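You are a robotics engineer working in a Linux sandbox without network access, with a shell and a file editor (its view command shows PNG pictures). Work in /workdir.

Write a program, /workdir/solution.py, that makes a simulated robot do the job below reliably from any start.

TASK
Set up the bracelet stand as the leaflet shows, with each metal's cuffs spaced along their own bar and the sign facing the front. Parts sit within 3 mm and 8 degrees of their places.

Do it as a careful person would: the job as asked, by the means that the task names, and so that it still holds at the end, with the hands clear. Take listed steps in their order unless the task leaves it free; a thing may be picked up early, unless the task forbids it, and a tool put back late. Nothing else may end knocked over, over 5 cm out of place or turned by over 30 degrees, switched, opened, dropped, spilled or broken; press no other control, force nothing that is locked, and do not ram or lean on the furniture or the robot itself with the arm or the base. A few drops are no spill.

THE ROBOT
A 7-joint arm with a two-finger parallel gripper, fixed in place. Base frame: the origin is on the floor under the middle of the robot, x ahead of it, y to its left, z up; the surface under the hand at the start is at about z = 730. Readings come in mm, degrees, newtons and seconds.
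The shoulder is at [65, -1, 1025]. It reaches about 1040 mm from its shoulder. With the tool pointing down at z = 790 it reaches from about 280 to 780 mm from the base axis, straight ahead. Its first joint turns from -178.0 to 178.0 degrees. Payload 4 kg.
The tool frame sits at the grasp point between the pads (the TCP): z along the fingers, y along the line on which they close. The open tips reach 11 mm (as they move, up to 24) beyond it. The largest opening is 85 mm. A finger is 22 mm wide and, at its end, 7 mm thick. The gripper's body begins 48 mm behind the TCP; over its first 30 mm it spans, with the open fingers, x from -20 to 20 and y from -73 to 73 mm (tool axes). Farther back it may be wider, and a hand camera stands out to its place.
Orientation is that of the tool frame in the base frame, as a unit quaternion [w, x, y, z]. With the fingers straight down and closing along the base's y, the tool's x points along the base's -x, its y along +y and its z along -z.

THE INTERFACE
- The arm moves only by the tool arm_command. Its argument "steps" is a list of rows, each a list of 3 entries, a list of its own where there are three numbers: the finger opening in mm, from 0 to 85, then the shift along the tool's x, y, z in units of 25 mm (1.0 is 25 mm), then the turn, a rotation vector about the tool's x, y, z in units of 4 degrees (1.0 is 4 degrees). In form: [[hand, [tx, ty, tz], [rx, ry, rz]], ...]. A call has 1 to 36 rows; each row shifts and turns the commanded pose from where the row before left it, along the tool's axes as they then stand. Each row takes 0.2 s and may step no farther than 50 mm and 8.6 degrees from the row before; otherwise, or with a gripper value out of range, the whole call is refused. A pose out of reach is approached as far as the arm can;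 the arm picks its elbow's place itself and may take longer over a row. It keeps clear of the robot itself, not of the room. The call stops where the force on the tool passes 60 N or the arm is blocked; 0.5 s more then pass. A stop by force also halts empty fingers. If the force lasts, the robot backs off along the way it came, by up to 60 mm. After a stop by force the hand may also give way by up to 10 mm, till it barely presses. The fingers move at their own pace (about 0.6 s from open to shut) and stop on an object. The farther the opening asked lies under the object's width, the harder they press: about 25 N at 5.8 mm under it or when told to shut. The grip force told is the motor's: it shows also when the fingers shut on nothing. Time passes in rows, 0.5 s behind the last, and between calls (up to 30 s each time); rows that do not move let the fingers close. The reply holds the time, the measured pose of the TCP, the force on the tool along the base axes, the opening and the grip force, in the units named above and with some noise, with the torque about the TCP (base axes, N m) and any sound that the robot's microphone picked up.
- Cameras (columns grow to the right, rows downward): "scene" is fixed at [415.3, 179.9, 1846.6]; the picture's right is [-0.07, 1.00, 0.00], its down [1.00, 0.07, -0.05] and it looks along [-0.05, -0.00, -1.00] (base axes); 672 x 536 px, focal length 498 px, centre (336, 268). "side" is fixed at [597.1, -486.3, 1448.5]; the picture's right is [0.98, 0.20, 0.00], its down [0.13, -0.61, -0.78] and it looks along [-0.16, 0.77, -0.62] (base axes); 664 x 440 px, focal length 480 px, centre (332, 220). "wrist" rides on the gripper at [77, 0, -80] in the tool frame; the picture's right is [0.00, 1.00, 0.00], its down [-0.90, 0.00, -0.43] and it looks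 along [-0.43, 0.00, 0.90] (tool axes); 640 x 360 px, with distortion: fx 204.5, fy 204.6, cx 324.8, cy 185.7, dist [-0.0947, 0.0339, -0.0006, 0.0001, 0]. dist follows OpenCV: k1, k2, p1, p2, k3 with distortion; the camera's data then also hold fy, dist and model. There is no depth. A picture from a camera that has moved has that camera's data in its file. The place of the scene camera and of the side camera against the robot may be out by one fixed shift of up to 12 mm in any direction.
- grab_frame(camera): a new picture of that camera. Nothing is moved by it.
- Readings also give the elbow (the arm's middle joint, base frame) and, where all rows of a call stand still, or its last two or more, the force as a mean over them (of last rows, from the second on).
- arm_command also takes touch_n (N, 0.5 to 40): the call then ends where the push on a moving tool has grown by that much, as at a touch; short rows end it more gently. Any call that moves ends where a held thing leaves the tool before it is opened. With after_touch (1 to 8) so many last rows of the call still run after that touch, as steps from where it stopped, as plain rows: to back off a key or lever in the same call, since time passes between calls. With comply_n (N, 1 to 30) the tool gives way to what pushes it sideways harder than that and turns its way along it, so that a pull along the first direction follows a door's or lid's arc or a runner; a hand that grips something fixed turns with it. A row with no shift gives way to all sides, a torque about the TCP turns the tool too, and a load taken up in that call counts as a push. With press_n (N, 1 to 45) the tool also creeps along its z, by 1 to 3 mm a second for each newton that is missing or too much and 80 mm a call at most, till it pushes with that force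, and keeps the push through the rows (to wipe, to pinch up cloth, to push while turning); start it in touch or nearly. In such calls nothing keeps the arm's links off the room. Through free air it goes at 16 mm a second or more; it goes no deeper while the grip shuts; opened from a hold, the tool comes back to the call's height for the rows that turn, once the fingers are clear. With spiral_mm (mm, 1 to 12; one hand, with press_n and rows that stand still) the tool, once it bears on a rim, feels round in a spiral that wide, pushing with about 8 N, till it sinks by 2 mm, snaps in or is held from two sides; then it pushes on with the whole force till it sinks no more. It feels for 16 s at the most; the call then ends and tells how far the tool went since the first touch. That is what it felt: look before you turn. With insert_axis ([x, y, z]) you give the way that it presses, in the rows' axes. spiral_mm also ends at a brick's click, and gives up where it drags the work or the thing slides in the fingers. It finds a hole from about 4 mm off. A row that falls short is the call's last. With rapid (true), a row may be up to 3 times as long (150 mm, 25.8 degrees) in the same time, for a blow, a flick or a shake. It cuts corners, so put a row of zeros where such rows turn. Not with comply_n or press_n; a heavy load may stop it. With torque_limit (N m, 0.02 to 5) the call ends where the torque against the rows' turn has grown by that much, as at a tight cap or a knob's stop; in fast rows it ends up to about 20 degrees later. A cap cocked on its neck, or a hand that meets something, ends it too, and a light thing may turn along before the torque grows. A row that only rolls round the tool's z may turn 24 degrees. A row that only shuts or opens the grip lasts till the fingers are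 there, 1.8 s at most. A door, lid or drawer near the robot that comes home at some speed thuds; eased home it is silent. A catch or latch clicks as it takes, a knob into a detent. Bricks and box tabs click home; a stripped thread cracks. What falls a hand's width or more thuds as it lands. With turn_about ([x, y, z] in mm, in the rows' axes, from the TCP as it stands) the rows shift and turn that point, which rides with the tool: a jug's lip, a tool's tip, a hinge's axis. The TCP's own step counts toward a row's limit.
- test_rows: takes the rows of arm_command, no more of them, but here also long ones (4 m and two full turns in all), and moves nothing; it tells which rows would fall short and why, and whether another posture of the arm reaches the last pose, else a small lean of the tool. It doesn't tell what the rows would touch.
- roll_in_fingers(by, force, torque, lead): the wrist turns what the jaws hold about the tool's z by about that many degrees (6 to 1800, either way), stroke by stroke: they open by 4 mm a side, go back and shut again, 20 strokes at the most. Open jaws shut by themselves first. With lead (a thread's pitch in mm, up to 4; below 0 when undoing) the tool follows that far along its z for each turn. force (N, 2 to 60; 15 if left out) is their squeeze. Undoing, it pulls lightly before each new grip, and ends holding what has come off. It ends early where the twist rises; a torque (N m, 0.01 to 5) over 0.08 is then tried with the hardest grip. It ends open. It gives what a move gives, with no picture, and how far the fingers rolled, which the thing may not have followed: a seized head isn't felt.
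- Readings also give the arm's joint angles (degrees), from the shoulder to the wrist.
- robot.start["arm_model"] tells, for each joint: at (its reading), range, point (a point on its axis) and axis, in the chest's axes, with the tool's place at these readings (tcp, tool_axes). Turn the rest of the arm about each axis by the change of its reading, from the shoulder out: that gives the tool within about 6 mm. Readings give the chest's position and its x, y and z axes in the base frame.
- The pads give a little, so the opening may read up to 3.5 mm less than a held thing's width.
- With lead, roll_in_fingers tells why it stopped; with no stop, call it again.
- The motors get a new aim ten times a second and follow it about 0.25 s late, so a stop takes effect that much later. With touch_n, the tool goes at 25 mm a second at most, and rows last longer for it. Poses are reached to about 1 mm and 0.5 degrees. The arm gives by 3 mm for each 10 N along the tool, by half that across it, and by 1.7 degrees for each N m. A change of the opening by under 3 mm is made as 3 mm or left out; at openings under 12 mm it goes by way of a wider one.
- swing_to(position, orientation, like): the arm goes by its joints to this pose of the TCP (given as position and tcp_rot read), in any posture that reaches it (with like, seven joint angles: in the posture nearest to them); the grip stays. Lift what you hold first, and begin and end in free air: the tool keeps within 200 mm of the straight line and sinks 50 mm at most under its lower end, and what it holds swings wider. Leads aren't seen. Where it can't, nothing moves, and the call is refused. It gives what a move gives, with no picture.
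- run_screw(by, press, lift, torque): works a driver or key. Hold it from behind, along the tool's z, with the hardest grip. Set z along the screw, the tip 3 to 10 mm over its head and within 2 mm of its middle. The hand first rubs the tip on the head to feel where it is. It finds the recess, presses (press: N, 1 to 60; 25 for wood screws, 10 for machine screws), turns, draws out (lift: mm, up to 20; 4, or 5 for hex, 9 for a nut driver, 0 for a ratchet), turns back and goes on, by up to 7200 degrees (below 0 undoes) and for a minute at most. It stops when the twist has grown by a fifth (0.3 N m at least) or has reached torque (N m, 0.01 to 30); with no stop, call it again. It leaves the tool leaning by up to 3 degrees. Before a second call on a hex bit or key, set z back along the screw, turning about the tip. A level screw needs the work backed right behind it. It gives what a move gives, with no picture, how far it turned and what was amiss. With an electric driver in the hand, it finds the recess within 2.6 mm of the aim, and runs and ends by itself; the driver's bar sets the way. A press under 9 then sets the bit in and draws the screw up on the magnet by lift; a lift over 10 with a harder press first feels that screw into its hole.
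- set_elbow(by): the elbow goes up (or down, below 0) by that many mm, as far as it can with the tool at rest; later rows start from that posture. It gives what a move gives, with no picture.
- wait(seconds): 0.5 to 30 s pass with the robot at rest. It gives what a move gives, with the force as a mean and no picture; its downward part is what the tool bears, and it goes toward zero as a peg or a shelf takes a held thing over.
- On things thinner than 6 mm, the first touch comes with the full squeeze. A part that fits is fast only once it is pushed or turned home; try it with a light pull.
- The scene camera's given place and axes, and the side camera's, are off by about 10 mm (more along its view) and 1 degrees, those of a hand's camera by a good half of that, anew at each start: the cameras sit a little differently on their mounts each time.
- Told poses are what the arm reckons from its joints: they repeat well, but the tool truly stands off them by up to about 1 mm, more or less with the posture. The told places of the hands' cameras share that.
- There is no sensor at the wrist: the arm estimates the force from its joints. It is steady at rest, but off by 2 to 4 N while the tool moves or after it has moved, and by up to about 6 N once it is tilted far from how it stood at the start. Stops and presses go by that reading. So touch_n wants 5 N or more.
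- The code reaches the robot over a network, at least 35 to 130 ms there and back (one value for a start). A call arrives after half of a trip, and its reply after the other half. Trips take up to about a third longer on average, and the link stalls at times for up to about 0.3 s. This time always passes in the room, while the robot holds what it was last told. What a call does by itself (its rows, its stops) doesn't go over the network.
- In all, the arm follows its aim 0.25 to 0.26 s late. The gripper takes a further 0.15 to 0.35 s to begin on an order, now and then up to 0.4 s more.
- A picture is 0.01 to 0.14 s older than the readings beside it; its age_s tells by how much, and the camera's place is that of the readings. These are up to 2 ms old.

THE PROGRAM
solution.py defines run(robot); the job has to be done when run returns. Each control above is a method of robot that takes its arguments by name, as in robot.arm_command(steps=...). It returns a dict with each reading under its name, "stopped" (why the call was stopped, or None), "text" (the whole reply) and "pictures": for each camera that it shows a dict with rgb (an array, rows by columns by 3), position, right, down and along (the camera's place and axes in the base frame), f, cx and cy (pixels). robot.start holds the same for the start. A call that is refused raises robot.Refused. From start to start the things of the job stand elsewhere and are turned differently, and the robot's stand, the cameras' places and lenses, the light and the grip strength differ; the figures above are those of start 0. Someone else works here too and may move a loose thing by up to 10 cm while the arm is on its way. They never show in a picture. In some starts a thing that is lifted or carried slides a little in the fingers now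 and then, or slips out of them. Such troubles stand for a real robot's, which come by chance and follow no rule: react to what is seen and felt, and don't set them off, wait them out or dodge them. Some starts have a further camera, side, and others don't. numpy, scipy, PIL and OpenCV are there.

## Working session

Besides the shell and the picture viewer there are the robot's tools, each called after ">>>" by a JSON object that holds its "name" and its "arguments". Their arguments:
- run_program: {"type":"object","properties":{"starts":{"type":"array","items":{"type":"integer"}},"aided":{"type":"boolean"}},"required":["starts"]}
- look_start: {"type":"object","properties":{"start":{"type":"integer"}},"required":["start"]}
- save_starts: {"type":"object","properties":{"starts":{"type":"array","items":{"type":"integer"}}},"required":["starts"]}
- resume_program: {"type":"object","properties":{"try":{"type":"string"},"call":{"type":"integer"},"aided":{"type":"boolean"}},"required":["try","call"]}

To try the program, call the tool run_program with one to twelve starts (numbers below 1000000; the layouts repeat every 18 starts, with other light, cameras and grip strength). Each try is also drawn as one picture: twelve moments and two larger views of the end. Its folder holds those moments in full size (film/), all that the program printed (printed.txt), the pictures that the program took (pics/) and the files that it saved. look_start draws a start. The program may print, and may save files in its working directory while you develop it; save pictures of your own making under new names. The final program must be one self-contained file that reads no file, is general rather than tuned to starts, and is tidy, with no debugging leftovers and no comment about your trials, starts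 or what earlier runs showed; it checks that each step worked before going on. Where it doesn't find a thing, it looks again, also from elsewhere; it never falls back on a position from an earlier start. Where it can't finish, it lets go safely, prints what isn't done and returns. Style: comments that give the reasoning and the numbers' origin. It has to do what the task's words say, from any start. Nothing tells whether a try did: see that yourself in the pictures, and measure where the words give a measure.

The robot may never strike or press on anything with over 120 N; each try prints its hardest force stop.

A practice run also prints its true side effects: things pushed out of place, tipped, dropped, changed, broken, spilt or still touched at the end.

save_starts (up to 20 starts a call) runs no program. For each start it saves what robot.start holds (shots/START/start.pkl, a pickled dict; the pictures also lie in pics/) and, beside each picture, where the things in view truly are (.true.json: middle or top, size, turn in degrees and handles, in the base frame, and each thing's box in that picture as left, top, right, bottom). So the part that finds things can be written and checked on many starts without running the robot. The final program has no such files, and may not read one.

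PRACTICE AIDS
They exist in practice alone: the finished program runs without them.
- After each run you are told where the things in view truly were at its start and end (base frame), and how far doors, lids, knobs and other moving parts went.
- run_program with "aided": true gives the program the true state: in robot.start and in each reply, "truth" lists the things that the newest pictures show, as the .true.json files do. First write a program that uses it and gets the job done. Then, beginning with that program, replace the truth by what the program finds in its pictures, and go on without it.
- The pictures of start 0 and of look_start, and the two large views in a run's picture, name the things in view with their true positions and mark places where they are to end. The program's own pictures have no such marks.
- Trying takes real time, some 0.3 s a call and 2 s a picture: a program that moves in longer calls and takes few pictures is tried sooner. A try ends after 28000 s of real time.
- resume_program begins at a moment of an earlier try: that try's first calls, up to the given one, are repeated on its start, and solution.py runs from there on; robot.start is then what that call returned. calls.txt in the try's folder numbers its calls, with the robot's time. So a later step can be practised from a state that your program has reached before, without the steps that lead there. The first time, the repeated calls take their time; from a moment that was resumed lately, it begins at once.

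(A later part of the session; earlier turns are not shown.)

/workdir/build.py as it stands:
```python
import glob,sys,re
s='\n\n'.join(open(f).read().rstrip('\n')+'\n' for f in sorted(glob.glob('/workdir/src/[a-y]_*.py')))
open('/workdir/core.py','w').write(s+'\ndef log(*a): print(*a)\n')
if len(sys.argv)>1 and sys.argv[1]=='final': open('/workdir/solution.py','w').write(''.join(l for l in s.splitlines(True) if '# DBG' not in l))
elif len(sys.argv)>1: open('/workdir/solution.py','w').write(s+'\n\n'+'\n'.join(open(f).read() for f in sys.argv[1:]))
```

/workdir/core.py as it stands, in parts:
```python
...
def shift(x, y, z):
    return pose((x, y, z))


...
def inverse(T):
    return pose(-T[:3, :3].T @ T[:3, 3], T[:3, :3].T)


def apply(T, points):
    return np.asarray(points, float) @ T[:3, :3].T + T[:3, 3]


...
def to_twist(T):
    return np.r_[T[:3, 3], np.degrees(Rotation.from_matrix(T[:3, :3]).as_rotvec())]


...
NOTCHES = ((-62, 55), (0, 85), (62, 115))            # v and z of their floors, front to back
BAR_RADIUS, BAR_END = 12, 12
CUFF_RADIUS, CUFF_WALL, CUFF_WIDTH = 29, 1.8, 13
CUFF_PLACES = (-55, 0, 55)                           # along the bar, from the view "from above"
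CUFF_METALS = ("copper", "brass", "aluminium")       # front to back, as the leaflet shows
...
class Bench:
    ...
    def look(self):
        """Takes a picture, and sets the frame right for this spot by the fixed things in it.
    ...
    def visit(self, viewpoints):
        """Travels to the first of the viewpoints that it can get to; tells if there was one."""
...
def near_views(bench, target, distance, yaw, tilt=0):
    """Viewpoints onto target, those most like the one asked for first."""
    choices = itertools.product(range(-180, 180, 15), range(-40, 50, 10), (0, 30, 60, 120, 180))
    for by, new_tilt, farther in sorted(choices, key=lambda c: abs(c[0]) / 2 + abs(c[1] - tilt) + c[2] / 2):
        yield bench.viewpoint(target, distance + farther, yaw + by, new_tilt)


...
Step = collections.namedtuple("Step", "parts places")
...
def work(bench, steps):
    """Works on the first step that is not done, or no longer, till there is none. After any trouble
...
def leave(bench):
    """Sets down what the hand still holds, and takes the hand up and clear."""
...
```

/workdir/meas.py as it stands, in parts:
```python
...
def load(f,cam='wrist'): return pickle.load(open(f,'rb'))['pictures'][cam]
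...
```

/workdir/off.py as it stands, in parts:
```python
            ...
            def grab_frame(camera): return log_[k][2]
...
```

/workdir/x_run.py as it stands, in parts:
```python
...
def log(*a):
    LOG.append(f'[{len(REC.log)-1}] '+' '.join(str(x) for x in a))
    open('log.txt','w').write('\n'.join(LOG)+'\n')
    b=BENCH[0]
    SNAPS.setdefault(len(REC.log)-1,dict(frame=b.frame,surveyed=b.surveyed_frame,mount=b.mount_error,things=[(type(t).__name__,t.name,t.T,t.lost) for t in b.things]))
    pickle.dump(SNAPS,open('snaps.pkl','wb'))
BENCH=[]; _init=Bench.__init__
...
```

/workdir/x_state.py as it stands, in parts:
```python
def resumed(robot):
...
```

View /workdir/v/pic.png

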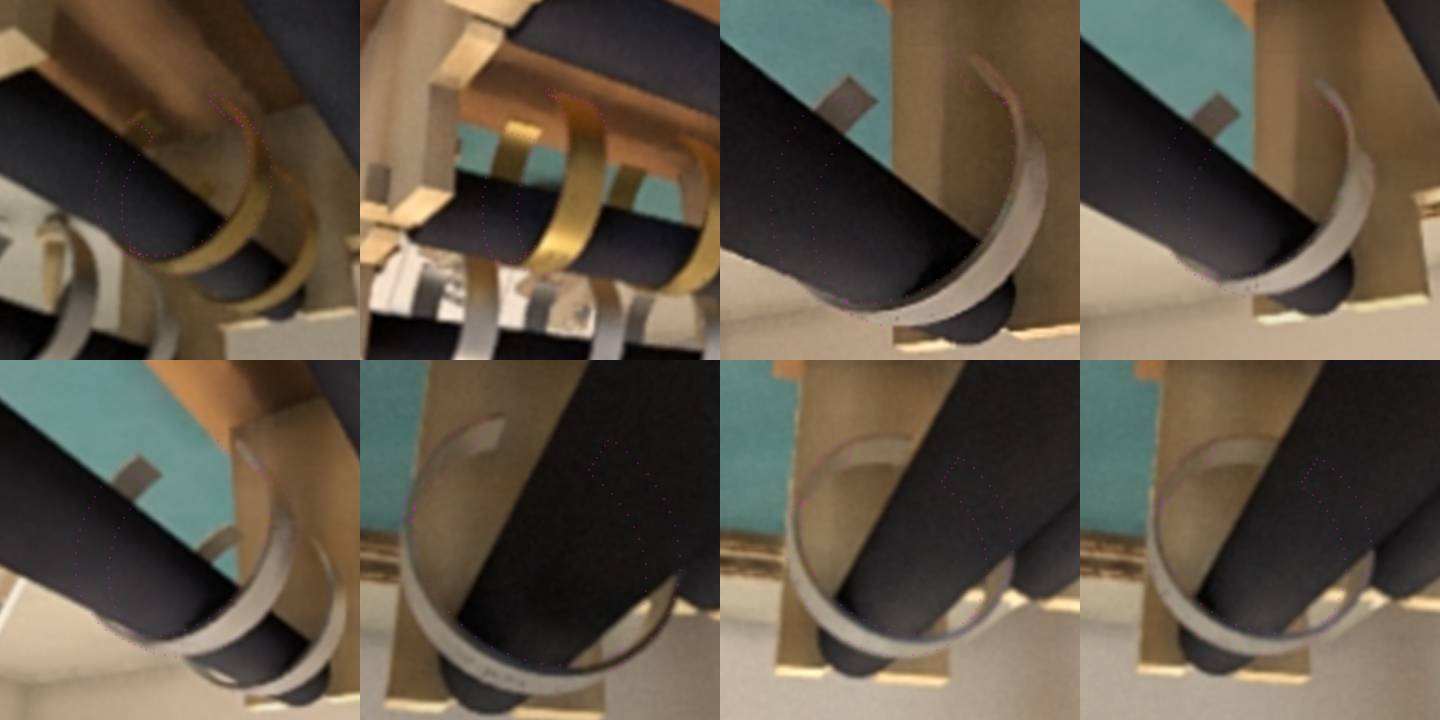

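```bash
cd /workdir && python3 - <<'EOF'
import json,glob
f=sorted(glob.glob('shots/*/pics/*wrist*.true.json')+glob.glob('shots/*/pics/*scene*.true.json'))[0]
d=json.load(open(f)); print(f, type(d))
L=d if isinstance(d,list) else d.get('things',d)
for t in L:
    if 'cuff' in str(t)[:60]: print(t); break
print([t.get('name') for t in L])
EOF
ls runs/031_start116 runs/031_start116/film | head -40; ls runs | head -12; ls v | head -50
```

```text
shots/0/pics/000_scene.true.json <class 'dict'>
{'name': 'copper cuff', 'centre': [657.0, 52.0, 776.0], 'size': [13.0, 58.0, 54.0], 'yaw': -45.0, 'tilt': 0, 'foot_top_z': [749.0, 803.0], 'box': [259, 392, 282, 418]}
['stepped side', 'stepped side', 'velvet bar', 'velvet bar', 'velvet bar', 'copper cuff', 'copper cuff', 'copper cuff', 'brass cuff', 'brass cuff', 'brass cuff', 'aluminium cuff', 'aluminium cuff', 'aluminium cuff', 'shop sign', 'ring post']
runs/031_start116:
calls.txt
film
film.png
log.pkl
log.txt
pics
printed.txt
snaps.pkl
solution.py

runs/031_start116/film:
00_0s.png
01_27s.png
02_81s.png
03_121s.png
04_197s.png
05_256s.png
06_366s.png
07_463s.png
08_640s.png
09_795s.png
10_1039s.png
11_1129s.png
002_start7
003_start7
004_start7
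005_start7
006_start0
007_start7
008_start2
008_start6
009_start0
009_start1
009_start10
009_start11
a.png
a.txt
a1.png
a2.png
b.png
b.txt
c0.txt
c0_old.txt
c1.txt
c1_old.txt
c2.txt
d0.txt
d1.txt
drops0.pkl
drops1000.pkl
drops140.pkl
o1.txt
o2.txt
pic.png
prof
s0.pkl
s1.pkl
s10.pkl
s11.pkl
s12.pkl
s13.pkl
s14.pkl
s15.pkl
s16.pkl
s17.pkl
s2.pkl
s3.pkl
s4.pkl
s5.pkl
s6.pkl
s7.pkl
s8.pkl
s8.png
s9.pkl
```

View /workdir/runs/031_start116/film.png

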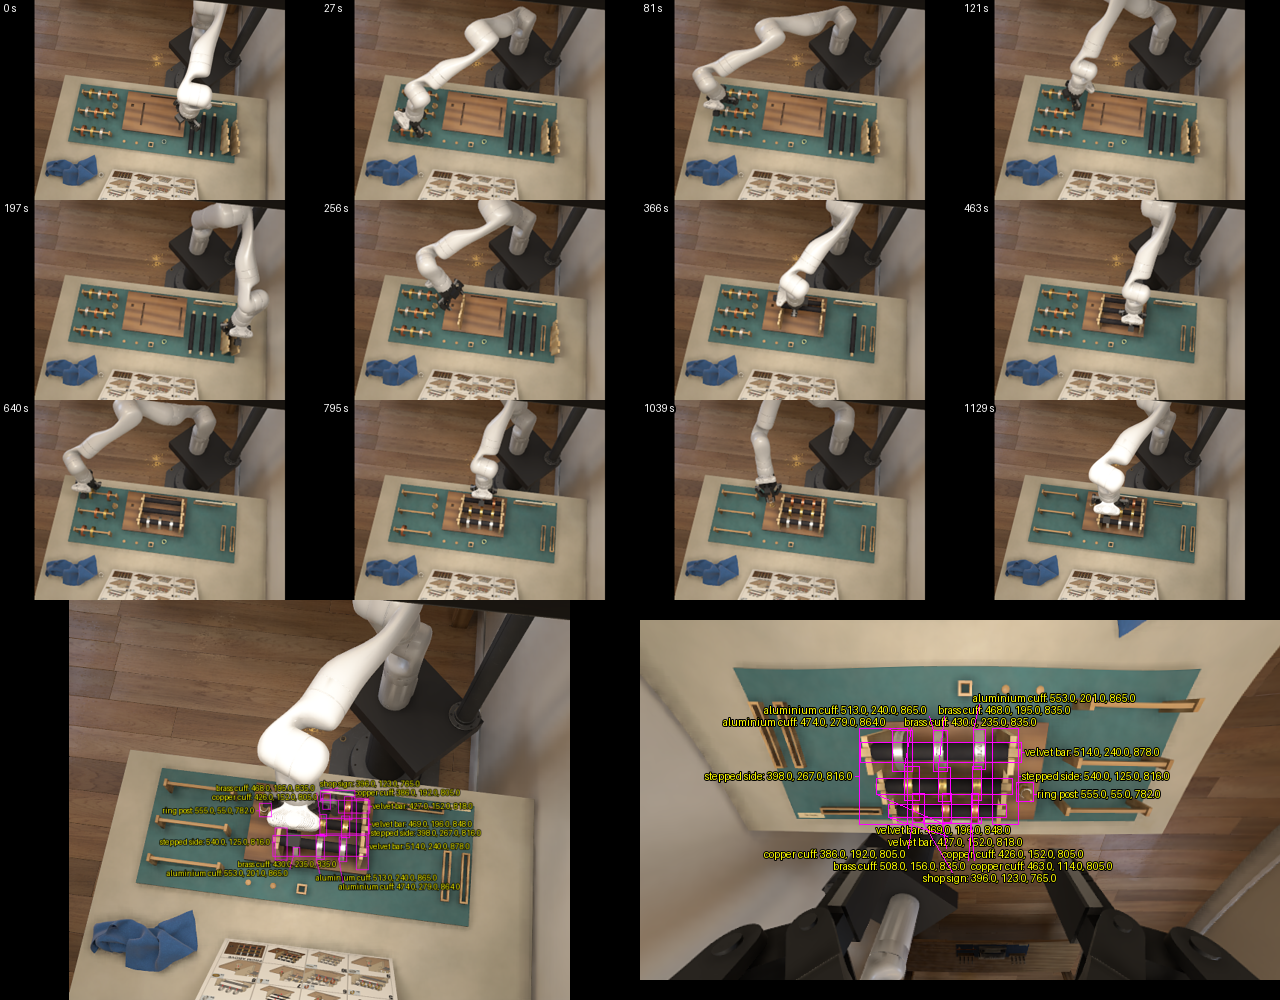

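```bash
cd /workdir && cat dbg.py && cat > solution.py <<'EOF'
def run(robot):
    r=robot.grab_frame(camera='wrist')
    T=r['truth']; T=T if isinstance(T,list) else T.get('things',T)
    for t in T: print(t['name'],t['centre'],t['yaw'],'tilt',t['tilt'],t['foot_top_z'])
EOF
cp solution.py x_truth_only.py
```

```text
# ======== practice only
import pickle, time as _time, traceback, copy, os
class Recorder:
    def __init__(s, robot, replay=()):
        s.robot, s.log, s.replay = robot, [], list(replay)
        s.start = robot.start
        if s.replay: s.start = s.replay.pop(0)[2]
        s.log.append(('start', {}, s.start)); s.t0=_time.time()
    def __getattr__(s, name):
        if name == 'Refused': return s.robot.Refused
        def call(**k):
            r = s.replay.pop(0)[2] if s.replay else getattr(s.robot, name)(**k)
            s.log.append((name, k, r))
            return r
        return call
    def save(s):
        out=[]
        for n,k,r in s.log:
            r=dict(r)
            if r.get('pictures'):
                r['pictures']={c:dict(p,rgb=cv2.imencode('.png',p['rgb'])[1]) for c,p in r['pictures'].items()}
            out.append((n,k,r))
        pickle.dump(out,open('log.pkl','wb'))
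def load_log(f):
    log=pickle.load(open(f,'rb'))
    for n,k,r in log:
        for p in (r.get('pictures') or {}).values(): p['rgb']=cv2.imdecode(p['rgb'],1)
    return log
np.set_printoptions(precision=2,suppress=True,linewidth=200)
```

>>> {"name": "resume_program", "arguments": {"try": "031_start116", "call": 637, "aided": true}}

```text
start 116: the program ran to its end; ended at 1129 s after 1 calls; force stops 0; side effects: none; picture: runs/032_start116/film.png
truly, at the start (base frame, mm): stepped side middle [252.0, 513.0, 811.0], turned -45.0 degrees; stepped side middle [286.0, 479.0, 811.0], turned -45.0 degrees; velvet bar middle [316.0, 435.0, 751.0], turned 45.0 degrees; velvet bar middle [355.0, 396.0, 751.0], turned 45.0 degrees; velvet bar middle [394.0, 357.0, 751.0], turned 45.0 degrees; copper cuff middle [728.0, -19.0, 776.0], turned -45.0 degrees; copper cuff middle [623.0, -56.0, 776.0], turned -45.0 degrees; copper cuff middle [832.0, 18.0, 776.0], turned -45.0 degrees; brass cuff middle [691.0, -124.0, 776.0], turned -45.0 degrees; brass cuff middle [694.0, 15.0, 776.0], turned -45.0 degrees; brass cuff middle [798.0, 52.0, 776.0], turned -45.0 degrees; aluminium cuff middle [764.0, 86.0, 776.0], turned -45.0 degrees; aluminium cuff middle [762.0, -53.0, 776.0], turned -45.0 degrees; aluminium cuff middle [657.0, -90.0, 776.0], turned -45.0 degrees; shop sign middle [230.0, 292.0, 760.0], turned -45.0 degrees; ring post middle [631.0, 3.0, 776.0], turned 48.0 degrees
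truly, at the end (base frame, mm): stepped side middle [398.0, 267.0, 816.0], turned -45.0 degrees; stepped side middle [540.0, 125.0, 816.0], turned -45.0 degrees; velvet bar middle [514.0, 240.0, 878.0], turned -45.0 degrees; velvet bar middle [469.0, 196.0, 848.0], turned -45.0 degrees; velvet bar middle [427.0, 152.0, 818.0], turned -45.0 degrees; copper cuff middle [426.0, 152.0, 805.0], turned -44.0 degrees; copper cuff middle [386.0, 192.0, 805.0], turned -44.0 degrees; copper cuff middle [463.0, 114.0, 805.0], turned -44.0 degrees; brass cuff middle [430.0, 235.0, 835.0], turned -45.0 degrees; brass cuff middle [468.0, 195.0, 835.0], turned -44.0 degrees; brass cuff middle [508.0, 156.0, 835.0], turned -45.0 degrees; aluminium cuff middle [553.0, 201.0, 865.0], turned 136.0 degrees; aluminium cuff middle [513.0, 240.0, 865.0], turned -44.0 degrees; aluminium cuff middle [474.0, 279.0, 864.0], turned -45.0 degrees; shop sign middle [396.0, 123.0, 765.0], turned -45.0 degrees; ring post middle [555.0, 55.0, 782.0], turned -46.0 degrees
stepped side [398.0, 267.0, 816.0] -45.0 tilt 0 [744.0, 888.0]
stepped side [540.0, 125.0, 816.0] -45.0 tilt 0 [744.0, 888.0]
velvet bar [514.0, 240.0, 878.0] -45.0 tilt 0 [866.0, 890.0]
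velvet bar [469.0, 196.0, 848.0] -45.0 tilt 0 [836.0, 860.0]
velvet bar [427.0, 152.0, 818.0] -45.0 tilt 0 [806.0, 830.0]
copper cuff [426.0, 152.0, 805.0] -44.0 tilt 1 [778.0, 833.0]
copper cuff [386.0, 192.0, 805.0] -44.0 tilt 12 [773.0, 838.0]
copper cuff [463.0, 114.0, 805.0] -44.0 tilt 5 [776.0, 835.0]
brass cuff [430.0, 235.0, 835.0] -45.0 tilt 4 [806.0, 864.0]
brass cuff [468.0, 195.0, 835.0] -44.0 tilt 12 [803.0, 868.0]
brass cuff [508.0, 156.0, 835.0] -45.0 tilt 7 [805.0, 865.0]
aluminium cuff [553.0, 201.0, 865.0] 136.0 tilt 0 [838.0, 892.0]
aluminium cuff [513.0, 240.0, 865.0] -44.0 tilt 6 [835.0, 895.0]
aluminium cuff [474.0, 279.0, 864.0] -45.0 tilt 69 [827.0, 901.0]
shop sign [396.0, 123.0, 765.0] -45.0 tilt 0 [744.0, 786.0]
ring post [555.0, 55.0, 782.0] -46.0 tilt 0 [744.0, 819.0]
```

```bash
cd /workdir && grep -n "plan .* cuff" runs/031_start116/log.txt | head -3; K=$(grep -m1 "plan .* cuff" runs/031_start116/log.txt | cut -d']' -f1 | tr -d '['); OMP_NUM_THREADS=1 python3 mkstate.py 031_start116 $K > /dev/null; cp x_state.py x_state116.py; cat mkstate.py; cat src/d_arm.py; cat > x_cuff.py <<'EOF'
def cuff_steps(b):
    steps=[]
    for k in (2,1,0):
        (v,floor)=NOTCHES[k]; row=sorted([t for t in b.things if t.name==CUFF_METALS[k]+' cuff'],key=lambda c:c.T[1,3])
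        hanging = floor + BAR_END / 2 + BAR_RADIUS + CUFF_WALL - CUFF_RADIUS
        steps.append(Step(row,[shift(u,v,hanging) for u in CUFF_PLACES]))
    return steps
def run(robot):
    b=resumed(robot); BENCH[:]=[b]
    log('survey',1,to_twist(b.surveyed_frame),to_twist(b.mount_error))
    work(b,cuff_steps(b)); leave(b)
    r=robot.grab_frame(camera='wrist'); T=r['truth']; T=T if isinstance(T,list) else T['things']
    print([t['tilt'] for t in T if 'cuff' in t['name']])
EOF
python3 build.py dbg.py x_state116.py x_cuff.py x_run.py; echo $K
```

```text
61:[215] plan aluminium cuff 4.3 13 1 [-55.   62.  105.8   0.    0.    0. ]
70:[231] plan nudge aluminium cuff 4.2 13 [-55.   62.  105.8   0.    0.    0. ]
78:[251] plan nudge aluminium cuff 4.3 13 [-55.   62.  105.8   0.    0.    0. ]
"""mkstate.py RUN K -> x_state.py with resume(robot) giving a bench as at that call"""
from off import *
run,k=sys.argv[1],int(sys.argv[2])
b,lg,at=snap(run,k)
L=lambda a:None if a is None else np.asarray(a).tolist()
st=lg[0][2]
keep={x:st[x] for x in ('arm_model','chest position','chest axes','position','tcp_rot')}
open('x_state.py','w').write(f'''
def resumed(robot):
    b=Bench.__new__(Bench); b.robot=robot
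    class R: start=dict(robot.start,**{keep!r})
    b.arm=Arm(R); b.arm.robot=robot; b.arm.note(robot.wait(seconds=0.5)); b.arm.opening=float(round(b.arm.width))
    b.told_mount=np.array({L(b.told_mount)}); b.mount_error=np.array({L(b.mount_error)})
    b.frame=np.array({L(b.frame)}); b.surveyed_frame=np.array({L(b.surveyed_frame)})
    b.held=b.grip=b.in_hand=b.as_seen=b.load=b.way_out=None; b.things=[]
    for c,n,T,lost in {[(type(t).__name__,t.name,L(t.T),t.lost) for t in b.things]!r}:
        t=Thing(n,LEAFLET,np.array(T)) if c=='Thing' else globals()[c](n,np.array(T)); t.lost=lost; b.things.append(t)
    return b
''')
for t in b.things: print(t.name,t.T[:3,3].round(0),t.lost)
# ---------------------------------------------------------------- the arm

class Arm:
    """Kinematics and motion, in the robot's frame."""

    def __init__(self, robot):
        self.robot, self.reading = robot, robot.start
        model = robot.start["arm_model"]
        chest = pose(robot.start["chest position"], np.transpose(robot.start["chest axes"]))
        self.zero, self.limits = np.array(model["at"]), np.array(model["range"])
        self.points = apply(chest, model["point"])
        self.axes = unit(np.array(model["axis"]) @ chest[:3, :3].T)
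        axes = Rotation.from_matrix(np.transpose(model["tool_axes"])).as_matrix()
        self.tool_at_zero = chest @ pose(model["tcp"], axes)
        self.wrist_length = np.linalg.norm(self.points[5] - self.tool_at_zero[:3, 3])
        self.tool = pose(robot.start["position"], self.tool_at_zero[:3, :3])
        self.opening = 85

    @property
    def width(self):
        return self.reading["gripper_width"]

    def note(self, reading):
        w, x, y, z = reading["tcp_rot"]
        self.reading = reading
        self.tool = pose(reading["position"], Rotation.from_quat([x, y, z, w]).as_matrix())

    def forward(self, joints):
        """The tool's pose at these joint angles, and a point and the direction of each axis."""
        T, points, axes = np.eye(4), [], []
        for point, axis, angle in zip(self.points, self.axes, joints - self.zero):
            points.append(apply(T, point))
            axes.append(T[:3, :3] @ axis)
            R = turn(axis, angle)[:3, :3]
            T = T @ pose(point - R @ point, R)
        return T @ self.tool_at_zero, np.array(points), np.array(axes)

    def solve(self, T):
        """Joint angles for T with the elbow up (third joint at zero), limits aside; or None."""
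        wrist = apply(T, (0, 0, -self.wrist_length)) - self.points[0]
        swing = np.degrees(np.arctan2(wrist[1], wrist[0]))
        yaw = np.degrees(np.arctan2(T[1, 1], T[0, 1])) + 90
        joints, free = np.array([swing, 30, 0, 90, 0, 60, yaw - swing]), [0, 1, 3, 4, 5, 6]
        for _ in range(25):
            now, points, axes = self.forward(joints)
            spin = cv2.Rodrigues(T[:3, :3] @ now[:3, :3].T)[0].ravel()
            error = np.r_[T[:3, 3] - now[:3, 3], 300 * spin]
            if np.linalg.norm(error) < 0.05:
                return (joints + 180) % 360 - 180
            J = np.vstack([np.cross(axes, now[:3, 3] - points).T, 300 * axes.T])[:, free]
            step = np.degrees(np.linalg.solve(J.T @ J + 50 * np.eye(6), J.T @ error))
            joints[free] += step * min(1, 25 / np.abs(step).max())
        return None

    def posture(self, T, spare=1):
        """Joint angles for T, if it is reached with that share of the usual room to the limits."""
        joints = self.solve(T)
        if joints is None:
            return None
        low, high = (self.limits + spare * np.outer([10, 10, 0, 0, 60, 6, 15], (1, -1))).T
        # Elbow and wrist stay bent: through a straight wrist the arm flips into another posture.
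        low[3], low[5] = 22, 4 + spare * max(6, 0.2 * abs(joints[4]) - 2)
        high[3] -= 10 * max(spare - 1, 0)            # some places near the base need the elbow's full bend
        return joints if np.all((low <= joints) & (joints <= high)) else None

    def is_plain(self):
        joints = self.reading["joint angles"]
        return abs(joints[2]) < 45 and joints[5] > 0

    def azimuth(self):
        return np.degrees(np.arctan2(self.tool[1, 3], self.tool[0, 3]))

    def face(self, azimuth):
        """Takes up a plain posture high over the table: elbow up, camera away from the base."""
        for radius, height, tilt in itertools.product((470, 530), (330, 390), (0, 15)):
            T = turn(Z, azimuth) @ shift(radius, 0, TABLE_HEIGHT + height) @ hand_down(0, tilt)
            x, y, z, w = Rotation.from_matrix(T[:3, :3]).as_quat().tolist()
            try:
                self.note(self.robot.swing_to(position=T[:3, 3].tolist(), orientation=[w, x, y, z],
                                              like=self.solve(T).tolist()))
            except self.robot.Refused:
                continue
            return not self.reading["stopped"]
        return False

    def send(self, poses, **options):
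        """One row for each pose. Returns why the arm stopped on the way, or None.

        Rows start from the measured pose, which makes up for the friction that has left the tool
        some tenths of a mm beside its last aim.
        """
        for first in range(0, len(poses), 36):
            path = ([self.tool] + poses)[first:first + 37]
            twists = [to_twist(inverse(a) @ b) for a, b in zip(path, path[1:])]
            rows = [[self.opening, (t[:3] / 25).tolist(), (t[3:] / 4).tolist()] for t in twists]
            self.note(self.robot.arm_command(steps=rows, **options))
            if self.reading["stopped"]:
                break
        return self.reading["stopped"]

    def follow(self, path, step, **options):
        """Goes through the poses of path by up to step mm a row, starting and ending gently."""
        path = [self.tool] + list(path)
        rows_needed = [max(d / step, a / min(7, step / 4), 1e-6)
                       for d, a in (apart(a, b) for a, b in zip(path, path[1:]))]
        marks = np.r_[0, np.cumsum(rows_needed)]
        ramp = 3 if step > 12 else 1
        count = next(n for n in itertools.count(1)
                     if sum(min(k + 1, n - k, ramp) for k in range(n)) >= marks[-1] * ramp)
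        speeds = np.array([min(k + 1, count - k, ramp) for k in range(count)], float)
        poses = []
        for mark in np.cumsum(speeds) / speeds.sum() * marks[-1]:
            k = min(np.searchsorted(marks, mark), len(path) - 1) - 1
            poses.append(between(path[k], path[k + 1], (mark - marks[k]) / rows_needed[k]))
        return self.send(poses, **options)

    def raise_elbow(self):
        """Rows that turn the wrist let the elbow drift aside; the plans count on it being up."""
        if abs(self.reading["joint angles"][2]) > 25:
            self.note(self.robot.set_elbow(by=60))

    def set_fingers(self, opening):
        self.opening = float(opening)
        return self.send([self.tool])


215
```

>>> {"name": "resume_program", "arguments": {"try": "031_start116", "call": 215, "aided": true}}

```text
start 116: the program ran to its end; ended at 894 s after 318 calls; force stops 0; side effects: none; picture: runs/033_start116/film.png
truly, at the start (base frame, mm): stepped side middle [252.0, 513.0, 811.0], turned -45.0 degrees; stepped side middle [286.0, 479.0, 811.0], turned -45.0 degrees; velvet bar middle [316.0, 435.0, 751.0], turned 45.0 degrees; velvet bar middle [355.0, 396.0, 751.0], turned 45.0 degrees; velvet bar middle [394.0, 357.0, 751.0], turned 45.0 degrees; copper cuff middle [728.0, -19.0, 776.0], turned -45.0 degrees; copper cuff middle [623.0, -56.0, 776.0], turned -45.0 degrees; copper cuff middle [832.0, 18.0, 776.0], turned -45.0 degrees; brass cuff middle [691.0, -124.0, 776.0], turned -45.0 degrees; brass cuff middle [694.0, 15.0, 776.0], turned -45.0 degrees; brass cuff middle [798.0, 52.0, 776.0], turned -45.0 degrees; aluminium cuff middle [764.0, 86.0, 776.0], turned -45.0 degrees; aluminium cuff middle [762.0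, -53.0, 776.0], turned -45.0 degrees; aluminium cuff middle [657.0, -90.0, 776.0], turned -45.0 degrees; shop sign middle [230.0, 292.0, 760.0], turned -45.0 degrees; ring post middle [631.0, 3.0, 776.0], turned 48.0 degrees
truly, at the end (base frame, mm): stepped side middle [399.0, 267.0, 816.0], turned -45.0 degrees; stepped side middle [540.0, 126.0, 816.0], turned -45.0 degrees; velvet bar middle [514.0, 240.0, 878.0], turned -45.0 degrees; velvet bar middle [470.0, 197.0, 848.0], turned -45.0 degrees; velvet bar middle [427.0, 152.0, 818.0], turned -45.0 degrees; copper cuff middle [425.0, 152.0, 805.0], turned -44.0 degrees; copper cuff middle [386.0, 191.0, 805.0], turned -45.0 degrees; copper cuff middle [464.0, 114.0, 805.0], turned -43.0 degrees; brass cuff middle [430.0, 234.0, 835.0], turned -45.0 degrees; brass cuff middle [470.0, 196.0, 835.0], turned -44.0 degrees; brass cuff middle [509.0, 158.0, 835.0], turned -45.0 degrees; aluminium cuff middle [553.0, 201.0, 865.0], turned -44.0 degrees; aluminium cuff middle [513.0, 241.0, 865.0], turned -43.0 degrees; aluminium cuff middle [474.0, 280.0, 862.0], turned -44.0 degrees; shop sign middle [230.0, 292.0, 760.0], turned -45.0 degrees; ring post middle [631.0, 3.0, 776.0], turned 49.0 degrees
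[4, 12, 2, 12, 3, 12, 0, 12, 114]
```

```bash
cd /workdir && cat > t64.py <<'EOF'
import pickle,sys,numpy as np
from core import *
run=sys.argv[1]; a,z=int(sys.argv[2]),int(sys.argv[3])
lg=pickle.load(open(f'runs/{run}/log.pkl','rb')); S=pickle.load(open(f'runs/{run}/snaps.pkl','rb')); F=inverse(S[min(S)]['surveyed'])
L={}
for l in open(f'runs/{run}/log.txt'):
    if l.startswith('['): L.setdefault(int(l[1:].split(']')[0]),[]).append(' '.join(l.split(']',1)[1].split()))
for k in range(a,min(z+1,len(lg))):
    n,kw,r=lg[k]; T=r.get('truth')
    if 'position' in r: P=np.array(r['position']); last=r
    if T is None: continue
    T=T if isinstance(T,list) else T['things']
    c=min((t for t in T if 'cuff' in t['name']),key=lambda t:np.linalg.norm(t['centre']-P),default=None)
    if c is None: continue
    print(k,n[:3],apply(F,P).round(1),'w',last['gripper_width'],'fz',last['ft_force'][2],'| cuff',apply(F,np.array(c['centre'])).round(0),'tilt',c['tilt'],' ; '.join(x[:62] for x in L.get(k,[]) if x.startswith(('in hand','plan','insp','slid','seat'))))
EOF
python3 t64.py 033_start116 1 62
```

```text
1 wai [ 24.9  46.6 238.5] w 84.8 fz -1.3 | cuff [287.  31.  18.] tilt 0 plan aluminium cuff 4.5 13 1 [-55. 62. 105.8 0. 0. 0. ]
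2 arm [334.3 -95.   94.9] w 25.5 fz -0.7 | cuff [335. -69.  18.] tilt 0 
3 gra [334.3 -95.   94.9] w 25.5 fz -0.7 | cuff [335. -69.  18.] tilt 0 
4 arm [335.  -95.4  40.3] w 25.5 fz -0.6 | cuff [335. -69.  18.] tilt 0 
5 arm [334.3 -95.8  32.2] w 25.5 fz 1.1 | cuff [335. -69.  18.] tilt 0 
6 arm [334.2 -95.7  32.5] w 12.8 fz -1.2 | cuff [335. -69.  19.] tilt 1 
7 gra [334.2 -95.7  32.5] w 12.8 fz -1.2 | cuff [335. -69.  19.] tilt 1 in hand [-0.01 0.19 -0.68 0.15 -0.18 -0.13] 0.8 46 12.8
8 arm [335.6 -96.   94.6] w 12.8 fz -0.6 | cuff [337. -69.  81.] tilt 1 
9 gra [335.6 -96.   94.6] w 12.8 fz -0.6 | cuff [337. -69.  81.] tilt 1 in hand [ 0. 0.19 -0.56 0.16 0.38 -0.14] 0.86 44 12.8
10 arm [336.1 -96.3 183.3] w 12.8 fz -0.7 | cuff [336. -70. 170.] tilt 1 
11 arm [-56.2  34.6 194.3] w 12.8 fz -1.0 | cuff [-56.  61. 181.] tilt 1 
12 gra [-56.2  34.6 194.3] w 12.8 fz -1.0 | cuff [-56.  61. 181.] tilt 1 in hand [ 0.01 0.15 -0.48 0.21 0.79 -0.12] 0.84 51 12.8
13 arm [-54.5  37.  179.2] w 12.8 fz -1.6 | cuff [-54.  64. 165.] tilt 0 
14 arm [-54.7  36.9 121.9] w 12.8 fz 1.5 | cuff [-54.  64. 109.] tilt 1 seat 0 False [0.2 0.06 0.33] [-0.3, 0.3, 1.5] [30.3, 32.4, -4.
15 arm [-54.7  36.8 121. ] w 24.8 fz -0.4 | cuff [-54.  60. 108.] tilt 12 
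16 arm [-54.8  37.1 184.1] w 24.8 fz -0.3 | cuff [-54.  60. 108.] tilt 12 
17 gra [-54.8  37.1 184.1] w 24.8 fz -0.3 | cuff [-54.  60. 108.] tilt 12 inspect aluminium cuff [ 0.4 -3.37 0.27 0.66 0.15 0.2 ] 0.95 3
18 arm [-54.6  36.7 187.4] w 24.8 fz -0.3 | cuff [-54.  60. 108.] tilt 12 
19 arm [-39.8  55.3 189. ] w 85.2 fz -0.1 | cuff [-54.  60. 108.] tilt 12 
20 arm [-41.5  55.1 143.8] w 85.2 fz 1.6 | cuff [-54.  60. 108.] tilt 12 
21 gra [-41.5  55.1 143.8] w 85.2 fz 1.6 | cuff [-54.  60. 108.] tilt 12 inspect aluminium cuff [-0.02 -3.52 0.76 11.06 0.98 -0.48] 0.7
22 arm [-41.2  55.2 158.7] w 85.2 fz -0.2 | cuff [-54.  60. 108.] tilt 12 
23 arm [-14.5  74.7 158.5] w 85.2 fz -0.7 | cuff [-54.  60. 108.] tilt 12 
24 gra [-14.5  74.7 158.5] w 85.2 fz -0.7 | cuff [-54.  60. 108.] tilt 12 inspect aluminium cuff [ 0.23 -3.6 0.88 11.02 0.38 -0.18] 0.7  ; plan nudge aluminium cuff 4.5 13 [-55. 62. 105.8 0. 0. 0. ]
25 arm [-13.9  74.2 202.5] w 85.2 fz -0.5 | cuff [-54.  60. 108.] tilt 12 
26 arm [-54.   30.4 203.2] w 24.8 fz -0.6 | cuff [-54.  60. 108.] tilt 12 
27 arm [-54.5  30.  178.8] w 24.5 fz -0.6 | cuff [-54.  60. 108.] tilt 12 
28 gra [-54.5  30.  178.8] w 24.5 fz -0.6 | cuff [-54.  60. 108.] tilt 12 
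29 arm [-55.2  29.6 125.9] w 24.5 fz 0.3 | cuff [-54.  60. 108.] tilt 12 
30 arm [-53.9  30.6 118.3] w 24.5 fz -0.8 | cuff [-54.  60. 108.] tilt 12 
31 arm [-53.5  29.9 118.3] w 12.8 fz -0.1 | cuff [-54.  60. 108.] tilt 12 
32 gra [-53.5  29.9 118.3] w 12.8 fz -0.1 | cuff [-54.  60. 108.] tilt 12 in hand [ 0.15 -0.26 -0.52 0.06 2.46 -0.34] 0.57 37 12.8
33 arm [-55.5  30.2 119.9] w 12.8 fz -0.5 | cuff [-56.  61. 110.] tilt 13 
34 gra [-55.5  30.2 119.9] w 12.8 fz -0.5 | cuff [-56.  61. 110.] tilt 13 in hand [-0.12 -0.4 0.94 0.05 2.71 -0.41] 0.59 37 12.8
35 arm [-54.5  36.6 124.2] w 12.8 fz 2.8 | cuff [-55.  65. 108.] tilt 23 
36 arm [-54.5  36.3 122.1] w 24.8 fz 0.3 | cuff [-55.  61. 108.] tilt 37 
37 arm [-54.6  36.9 186. ] w 24.8 fz -0.7 | cuff [-54.  62. 108.] tilt 37 
38 gra [-54.6  36.9 186. ] w 24.8 fz -0.7 | cuff [-54.  62. 108.] tilt 37 inspect aluminium cuff [ 0.57 -3.15 0.26 -0.34 0.21 1.2 ] 1.0 
39 arm [-40.7  54.7 187.9] w 85.2 fz 0.5 | cuff [-54.  62. 108.] tilt 37 
40 arm [-41.   55.  144.6] w 85.2 fz -0.9 | cuff [-54.  62. 108.] tilt 37 
41 gra [-41.   55.  144.6] w 85.2 fz -0.9 | cuff [-54.  62. 108.] tilt 37 inspect aluminium cuff [ 0.03 -3.47 0.78 11.31 1.43 0.41] 0.67
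42 arm [-40.7  54.7 159.7] w 85.2 fz -1.0 | cuff [-54.  62. 108.] tilt 37 
43 arm [-14.   74.8 158.6] w 85.2 fz 0.3 | cuff [-54.  62. 108.] tilt 37 
44 gra [-14.   74.8 158.6] w 85.2 fz 0.3 | cuff [-54.  62. 108.] tilt 37 inspect aluminium cuff [ 0.16 -3.5 0.87 11.35 1.11 0.57] 0.64  ; plan nudge aluminium cuff 4.5 13 [-55. 62. 105.8 0. 0. 0. ]
45 arm [-13.8  74.4 203.3] w 85.2 fz -0.7 | cuff [-54.  62. 108.] tilt 37 
46 arm [-53.4  30.8 203.2] w 24.8 fz 0.0 | cuff [-54.  62. 108.] tilt 37 
47 arm [-52.9  30.6 178.9] w 24.8 fz 0.4 | cuff [-54.  62. 108.] tilt 37 
48 gra [-52.9  30.6 178.9] w 24.8 fz 0.4 | cuff [-54.  62. 108.] tilt 37 
49 arm [-54.7  30.6 125.9] w 24.8 fz 0.1 | cuff [-54.  62. 108.] tilt 37 
50 arm [-53.8  31.1 117. ] w 24.8 fz 0.0 | cuff [-54.  62. 108.] tilt 37 
51 arm [-53.8  31.1 117.2] w 12.8 fz 0.4 | cuff [-54.  62. 108.] tilt 37 
52 gra [-53.8  31.1 117.2] w 12.8 fz 0.4 | cuff [-54.  62. 108.] tilt 37 in hand [ 0.13 0.05 -1. 0.03 -2.44 -0.04] 0.9 30 12.8
53 arm [-54.1  30.4 120.5] w 12.8 fz -1.2 | cuff [-54.  60. 111.] tilt 37 
54 gra [-54.1  30.4 120.5] w 12.8 fz -1.2 | cuff [-54.  60. 111.] tilt 37 in hand [ 0.09 0.09 -0.74 0.06 -2.33 -0.06] 0.95 42 12.8
55 arm [-54.   37.5 122.6] w 12.8 fz 3.8 | cuff [-54.  65. 108.] tilt 48 
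56 arm [-54.1  37.3 122.6] w 24.8 fz -1.5 | cuff [-54.  61. 107.] tilt 63 
57 arm [-53.9  38.5 182.1] w 24.8 fz -1.5 | cuff [-54.  62. 107.] tilt 61 
58 gra [-53.9  38.5 182.1] w 24.8 fz -1.5 | cuff [-54.  62. 107.] tilt 61 inspect aluminium cuff [ 1.25 -2.67 0.25 -0.29 0.29 0.23] 0.89
59 arm [-54.2  38.1 188.5] w 24.8 fz -1.5 | cuff [-54.  62. 107.] tilt 61 
60 arm [-40.3  54.9 187.7] w 85.2 fz -0.5 | cuff [-54.  62. 107.] tilt 61 
61 arm [-40.7  55.  143.2] w 85.2 fz 0.8 | cuff [-54.  62. 107.] tilt 61 
62 gra [-40.7  55.  143.2] w 85.2 fz 0.8 | cuff [-54.  62. 107.] tilt 61 inspect aluminium cuff [ 0.77 -3.15 0.74 1.22 1.13 -0.53] 0.62
```

```bash
cd /workdir && cat src/c_vision.py | sed -n 1,215p; OMP_NUM_THREADS=1 python3 mkstate.py 031_start116 637 >/dev/null; cat > x_views.py <<'EOF'
def run(robot):
    b=resumed(robot); BENCH[:]=[b]
    log('survey',1,to_twist(b.surveyed_frame),to_twist(b.mount_error))
    r=robot.grab_frame(camera='wrist'); T=r['truth']; T=T if isinstance(T,list) else T['things']
    print([t['tilt'] for t in T if 'cuff' in t['name']])
    for yaw,tilt in ((45,-15),(135,-15),(225,-15),(315,-15),(215,-30),(325,-30)):
        for i,c in enumerate(b.things):
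            if isinstance(c,Cuff):
                if b.visit(near_views(b,c.T[:3,3]-20*Z,150,yaw,tilt)):
                    v=b.look(); log('view',i,yaw,tilt,v.eye-c.T[:3,3])
EOF
python3 build.py dbg.py x_state.py x_views.py x_run.py
```

```text
# ---------------------------------------------------------------- vision

def told_pose(picture):
    axes = np.column_stack([picture["right"], picture["down"], picture["along"]])
    return pose(picture["position"], Rotation.from_matrix(axes).as_matrix())


def sample(image, pixels):
    """The image at pixels, an array (..., 2) of any shape."""
    flat = np.clip(pixels.reshape(-1, 2), -9, 9999).astype(np.float32)
    grid = np.resize(flat, (len(flat) // 1024 + 1, 1024, 2))
    values = cv2.remap(image, grid, None, cv2.INTER_LINEAR, borderMode=cv2.BORDER_REPLICATE)
    return values.reshape(-1, *image.shape[2:])[:len(flat)].reshape(pixels.shape[:-1] + image.shape[2:])


class View:
    """A picture with its camera's pose, and the fingers that stood in front of it."""

    def __init__(self, picture, camera, fingers=()):
        self.picture, self.camera, self.fingers = picture, camera, fingers
        self.image = cv2.GaussianBlur(picture["rgb"].astype(np.float32), (0, 0), 0.7)

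    @property
    def eye(self):
        return self.camera[:3, 3]

    def project(self, points):
        """Pixels of the points, and whether they lie in the picture."""
        c = self.picture
        local = (points - self.eye) @ self.camera[:3, :3]
        depth = np.maximum(local[..., 2], 1e-3)
        x, y = local[..., 0] / depth, local[..., 1] / depth
        k1, k2, p1, p2, k3 = c.get("dist", np.zeros(5))
        r = x * x + y * y
        scale = 1 + r * (k1 + r * (k2 + r * k3))
        column = c["cx"] + c["f"] * (x * scale + 2 * p1 * x * y + p2 * (r + 2 * x * x))
        row = c["cy"] + c.get("fy", c["f"]) * (y * scale + 2 * p2 * x * y + p1 * (r + 2 * y * y))
        rows, columns = self.image.shape[:2]
        inside = (depth > 15) & (r < 3) & (column > 4) & (column < columns - 5)
        return np.stack([column, row], -1), inside & (row > 4) & (row < rows - 5)

    def unhidden(self, points, solids, grow=-0.5):
        """Which points are in plain sight. Solids shrink a little so as not to hide their own edges."""
        free = self.project(points)[1]
        rays = unit(points - self.eye)
        for group, by in ((self.fingers, grow + 1.5), (solids, grow)):
            for solid in group:
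                middle = solid.T[:3, 3] - self.eye
                aside = middle @ middle - np.maximum(rays @ middle, 0) ** 2
                test = free & (aside < (solid.radius + 2 * max(by, 0)) ** 2)
                if test.any():
                    free[test] = ~solid.hides(points[test], self.eye, by)
        return free

    def outline(self, shape, T):
        return moved_edges(T, shape.outline(apply(inverse(T), self.eye)))

    def across(self, rows):
        """Pixels of edge rows, and the directions along and across the edges in the picture."""
        pixels = self.project(rows[:, :3])[0]
        along = unit(self.project(rows[:, :3] + 0.2 * rows[:, 3:6])[0] - pixels)
        return pixels, along, along[:, ::-1] * (1, -1)

    def match(self, rows, reach):
        """Seeks the colour step within reach pixels across each edge point.

        Returns whether one was found, how many pixels off it lies, and by how many pixels the
        point moves towards it for a mm along u, v and z.
        """
        pixels, along, normal = self.across(rows)
        steps = np.arange(-reach - 1, reach + 1.01, 0.25)
        line = pixels[:, None] + steps[:, None] * normal[:, None]
        profile = sum(sample(self.image, line + k * along[:, None]) for k in (-1, 0, 1)) / 3
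        slope, steps = profile[:, 4:] - profile[:, :-4], steps[2:-2]
        strength = np.linalg.norm(slope, axis=2) * (rows[:, 13:] * slope[..., 0] >= 0)
        inner = strength[:, 2:-2]
        peaks = inner * (inner >= strength[:, 1:-3]) * (inner >= strength[:, 3:-1])
        best = (peaks * np.exp(-0.5 * (steps[2:-2] / reach) ** 2)).argmax(axis=1)
        each = np.arange(len(rows))
        a, b, c = (strength[each, best + k] for k in (0, 2, 4))
        offset = steps[best + 2] + 0.5 * np.clip(0.5 * (a - c) / np.minimum(a - 2 * b + c, -1e-6), -1, 1)
        gain = np.stack([((self.project(rows[:, :3] + 0.1 * axis)[0] - pixels) * normal).sum(axis=1)
                         for axis in (X, Y, Z)], axis=1) / 0.1
        return peaks[each, best] > 5, offset, gain   # grain alone makes steps of up to about 4

    def explain(self, solids, plain=()):
        """Works out the edges that are left on the table when all that is known is blanked out:
        the solids as a whole, and of plain things, which others may lie on, only the outlines.

        Each pixel of field holds the edge's direction as cos and sin of twice its angle, scaled
        down where the edge is faint, and whether the pixel counts.
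        """
        c, (height, width) = self.picture, self.image.shape[:2]
        lens = np.array([[c["f"], 0, c["cx"]], [0, c.get("fy", c["f"]), c["cy"]], [0, 0, 1]])
        grid = np.dstack(np.meshgrid(np.arange(0.5, width, 2), np.arange(0.5, height, 2)))
        rays = cv2.undistortPoints(grid.reshape(-1, 1, 2), lens, c.get("dist"))[:, 0]
        rays = np.c_[rays, np.ones(len(rays))] @ self.camera[:3, :3].T
        ends = self.eye + rays * (self.eye[2] - TABLE_Z) / np.maximum(-rays[:, 2:], 0.05)
        rim = over(TABLE, ends[:, 0], ends[:, 1], 5) & ~over(TABLE, ends[:, 0], ends[:, 1], -3)
        counts = self.unhidden(ends, solids, 1.5) & ~rim
        counts = cv2.resize(counts.reshape(grid.shape[:2]).astype(np.uint8), (width, height),
                            interpolation=cv2.INTER_NEAREST)
        counts = cv2.erode(counts, np.ones((3, 3)))
        r, g, b = np.moveaxis(self.image + 4, 2, 0)
        cloth = cv2.morphologyEx(np.uint8((b > 1.15 * g) & (b > 1.4 * r)), cv2.MORPH_CLOSE, np.ones((9, 9)))
        counts[cv2.dilate(cv2.erode(cloth, np.ones((3, 3))), np.ones((9, 9))) > 0] = 0
        for rows, half in [(FIXTURES.edges, 5)] + [(self.outline(t.shape, t.T), 2.5) for t in plain]:
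            rows = rows[self.project(rows[:, :3])[1]]
            lines = [self.project(rows[:, :3] + by * rows[:, 3:6])[0] for by in (-half, half)]
            cv2.polylines(counts, list(np.stack(lines, 1).round().astype(np.int32)), False, 0, 3)
        fine, coarse = ([cv2.Sobel(image, cv2.CV_32F, *order, scale=1 / 8) for order in ((1, 0), (0, 1))]
                        for image in (self.image, cv2.GaussianBlur(self.image, (0, 0), 2.5)))
        energy, soft = (np.square(slopes).sum(axis=(0, 3)) for slopes in (fine, coarse))
        sharp = np.clip(1.6 * (1 - np.sqrt(soft / (energy + 1e-3))), 0, 1)   # shadows have soft edges
        dx, dy = fine
        field = np.dstack([(dx * dx - dy * dy).sum(axis=2), 2 * (dx * dy).sum(axis=2)])
        field *= (sharp / (energy + 40))[..., None]
        self.field = np.dstack([field * counts[..., None], counts])

    def agreement(self, rows):
        """The summed agreement of the edges with the field, and how many of their points count."""
        pixels, _, normal = self.across(rows)
        doubled = np.c_[normal[:, 0] ** 2 - normal[:, 1] ** 2, 2 * normal[:, 0] * normal[:, 1]]
        field = sample(self.field, pixels)
        return np.array([(field[:, :2] * doubled).sum(), field[:, 2].sum()])

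    def evidence(self, points, field):
        """Which points the field shows, and for those the six numbers that, multiplied with
        products(d, d), give the agreement of an edge that runs along d through the point."""
        pixels, shown = self.project(points)
        field = sample(field, pixels[shown])
        shown[shown] = field[:, 2] > 0.3
        field = field[field[:, 2] > 0.3]
        ray = unit(points[shown] - self.eye)
        x = unit(np.cross(self.camera[:3, 1], ray))
        y = np.cross(ray, x)
        form = field[:, :1] * (products(y, y) - products(x, x)) - 2 * field[:, 1:2] * products(x, y)
        return shown, form


def products(a, b):
    """The six entries of the symmetric product of vectors, scaled so that dot products hold."""
    i, j = [0, 1, 2, 0, 0, 1], [0, 1, 2, 1, 2, 2]
    return (a[:, i] * b[:, j] + a[:, j] * b[:, i]) / np.sqrt([4, 4, 4, 2, 2, 2])


def twist_gain(points, gain, T):
    """Pixels per mm and per degree, for shifts along and turns about the axes of T."""
    lever = np.cross(points - T[:3, 3], gain)
    return np.c_[gain @ T[:3, :3], np.radians(lever @ T[:3, :3])]


def robust_step(gains, offsets, sigma, so_far, reach):
    """The step that best explains the offsets; sigma is how far each unknown may be from zero.

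    Stray matches are weighted down. Errors along one edge are much alike, so a point counts as if
    it were good to one pixel only.
    """
    prior = 1 / np.square(sigma)
    step = np.zeros(len(prior))
    for scale in np.geomspace(reach, max(0.4, reach / 5), 6):
        weighted = gains.T / (1 + ((offsets - gains @ step) / scale) ** 2)
        step = np.linalg.solve(weighted @ gains + np.diag(prior), weighted @ offsets - prior * so_far)
    return step


def fit(shape, T, views, solids, sigma, axes=np.eye(4), reaches=None):
    """Moves the shape from T onto the edges in the views.

    sigma tells how far it may be off along and about axes (given in the shape's frame). Returns the
    pose, the share of its visible edge points that lie on edges, and their number.
    """
    start = T @ axes
    if reaches is None:                              # pixels: close up, a mm makes about two
        reaches = [reach for reach in (6, 4, 2.5, 1.5) if reach <= 4 * max(sigma[:3])]
    for reach in (*reaches, None):
        in_the_way = solids + [s.moved(T) for s in shape.solids]
        gains, offsets, seen = [np.zeros((0, 6))], [np.zeros(0)], 0
        for view in views:
            rows = view.outline(shape, T)
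            rows = rows[view.unhidden(rows[:, :3], in_the_way)]
            if len(rows):
                found, offset, gain = view.match(rows, reach or 2.5)
                gains.append(twist_gain(rows[found, :3], gain[found], T @ axes))
                offsets.append(offset[found])
                seen += len(rows)
        gains, offsets = np.vstack(gains), np.concatenate(offsets)
        if reach:
            step = robust_step(gains, offsets, sigma, to_twist(inverse(start) @ T @ axes), reach)
            T = T @ axes @ from_twist(step) @ inverse(axes)
    return T, np.sum(np.abs(offsets) < 1) / max(seen, 1), seen


def likeness(shape, T, views, solids):
    """How well the leftover edges in the views show the shape at T; 1 at best."""
    in_the_way = solids + [s.moved(T) for s in shape.solids]
    sums = np.array([0.0, 50])                       # keeps scraps of an outline from winning
    for view in views:
        rows = view.outline(shape, T)
        rows = rows[view.unhidden(rows[:, :3], in_the_way)]
        if len(rows):
            sums += view.agreement(rows)
    return sums[0] / sums[1]


def nearest(views, point, count):
    showing = [view for view in views if view.unhidden(point[None], [])[0]]
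    return sorted(showing, key=lambda view: np.linalg.norm(view.eye - point))[:count]


def orientations(axis, leans, step, spins, stances):
    """Turns that point the axis all round, step degrees apart, at each of the leans.

    A thing that lies about flat may have any of the spins; a steeper one rests in one of its stances.
    """
```

>>> {"name": "resume_program", "arguments": {"try": "031_start116", "call": 637, "aided": true}}

```text
start 116: the program ran to its end; ended at 1306 s after 173 calls; force stops 0; side effects: none; picture: runs/034_start116/film.png
truly, at the start (base frame, mm): stepped side middle [252.0, 513.0, 811.0], turned -45.0 degrees; stepped side middle [286.0, 479.0, 811.0], turned -45.0 degrees; velvet bar middle [316.0, 435.0, 751.0], turned 45.0 degrees; velvet bar middle [355.0, 396.0, 751.0], turned 45.0 degrees; velvet bar middle [394.0, 357.0, 751.0], turned 45.0 degrees; copper cuff middle [728.0, -19.0, 776.0], turned -45.0 degrees; copper cuff middle [623.0, -56.0, 776.0], turned -45.0 degrees; copper cuff middle [832.0, 18.0, 776.0], turned -45.0 degrees; brass cuff middle [691.0, -124.0, 776.0], turned -45.0 degrees; brass cuff middle [694.0, 15.0, 776.0], turned -45.0 degrees; brass cuff middle [798.0, 52.0, 776.0], turned -45.0 degrees; aluminium cuff middle [764.0, 86.0, 776.0], turned -45.0 degrees; aluminium cuff middle [762.0, -53.0, 776.0], turned -45.0 degrees; aluminium cuff middle [657.0, -90.0, 776.0], turned -45.0 degrees; shop sign middle [230.0, 292.0, 760.0], turned -45.0 degrees; ring post middle [631.0, 3.0, 776.0], turned 48.0 degrees
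truly, at the end (base frame, mm): stepped side middle [398.0, 267.0, 816.0], turned -45.0 degrees; stepped side middle [540.0, 125.0, 816.0], turned -45.0 degrees; velvet bar middle [514.0, 240.0, 878.0], turned -45.0 degrees; velvet bar middle [469.0, 196.0, 848.0], turned -45.0 degrees; velvet bar middle [427.0, 152.0, 818.0], turned -45.0 degrees; copper cuff middle [426.0, 152.0, 805.0], turned -44.0 degrees; copper cuff middle [386.0, 192.0, 805.0], turned -44.0 degrees; copper cuff middle [463.0, 114.0, 805.0], turned -44.0 degrees; brass cuff middle [430.0, 235.0, 835.0], turned -45.0 degrees; brass cuff middle [468.0, 195.0, 835.0], turned -44.0 degrees; brass cuff middle [508.0, 156.0, 835.0], turned -45.0 degrees; aluminium cuff middle [553.0, 201.0, 865.0], turned 136.0 degrees; aluminium cuff middle [513.0, 240.0, 865.0], turned -44.0 degrees; aluminium cuff middle [474.0, 279.0, 864.0], turned -45.0 degrees; shop sign middle [396.0, 123.0, 765.0], turned -45.0 degrees; ring post middle [555.0, 55.0, 782.0], turned -46.0 degrees
[1, 12, 5, 4, 12, 7, 0, 6, 69]
```

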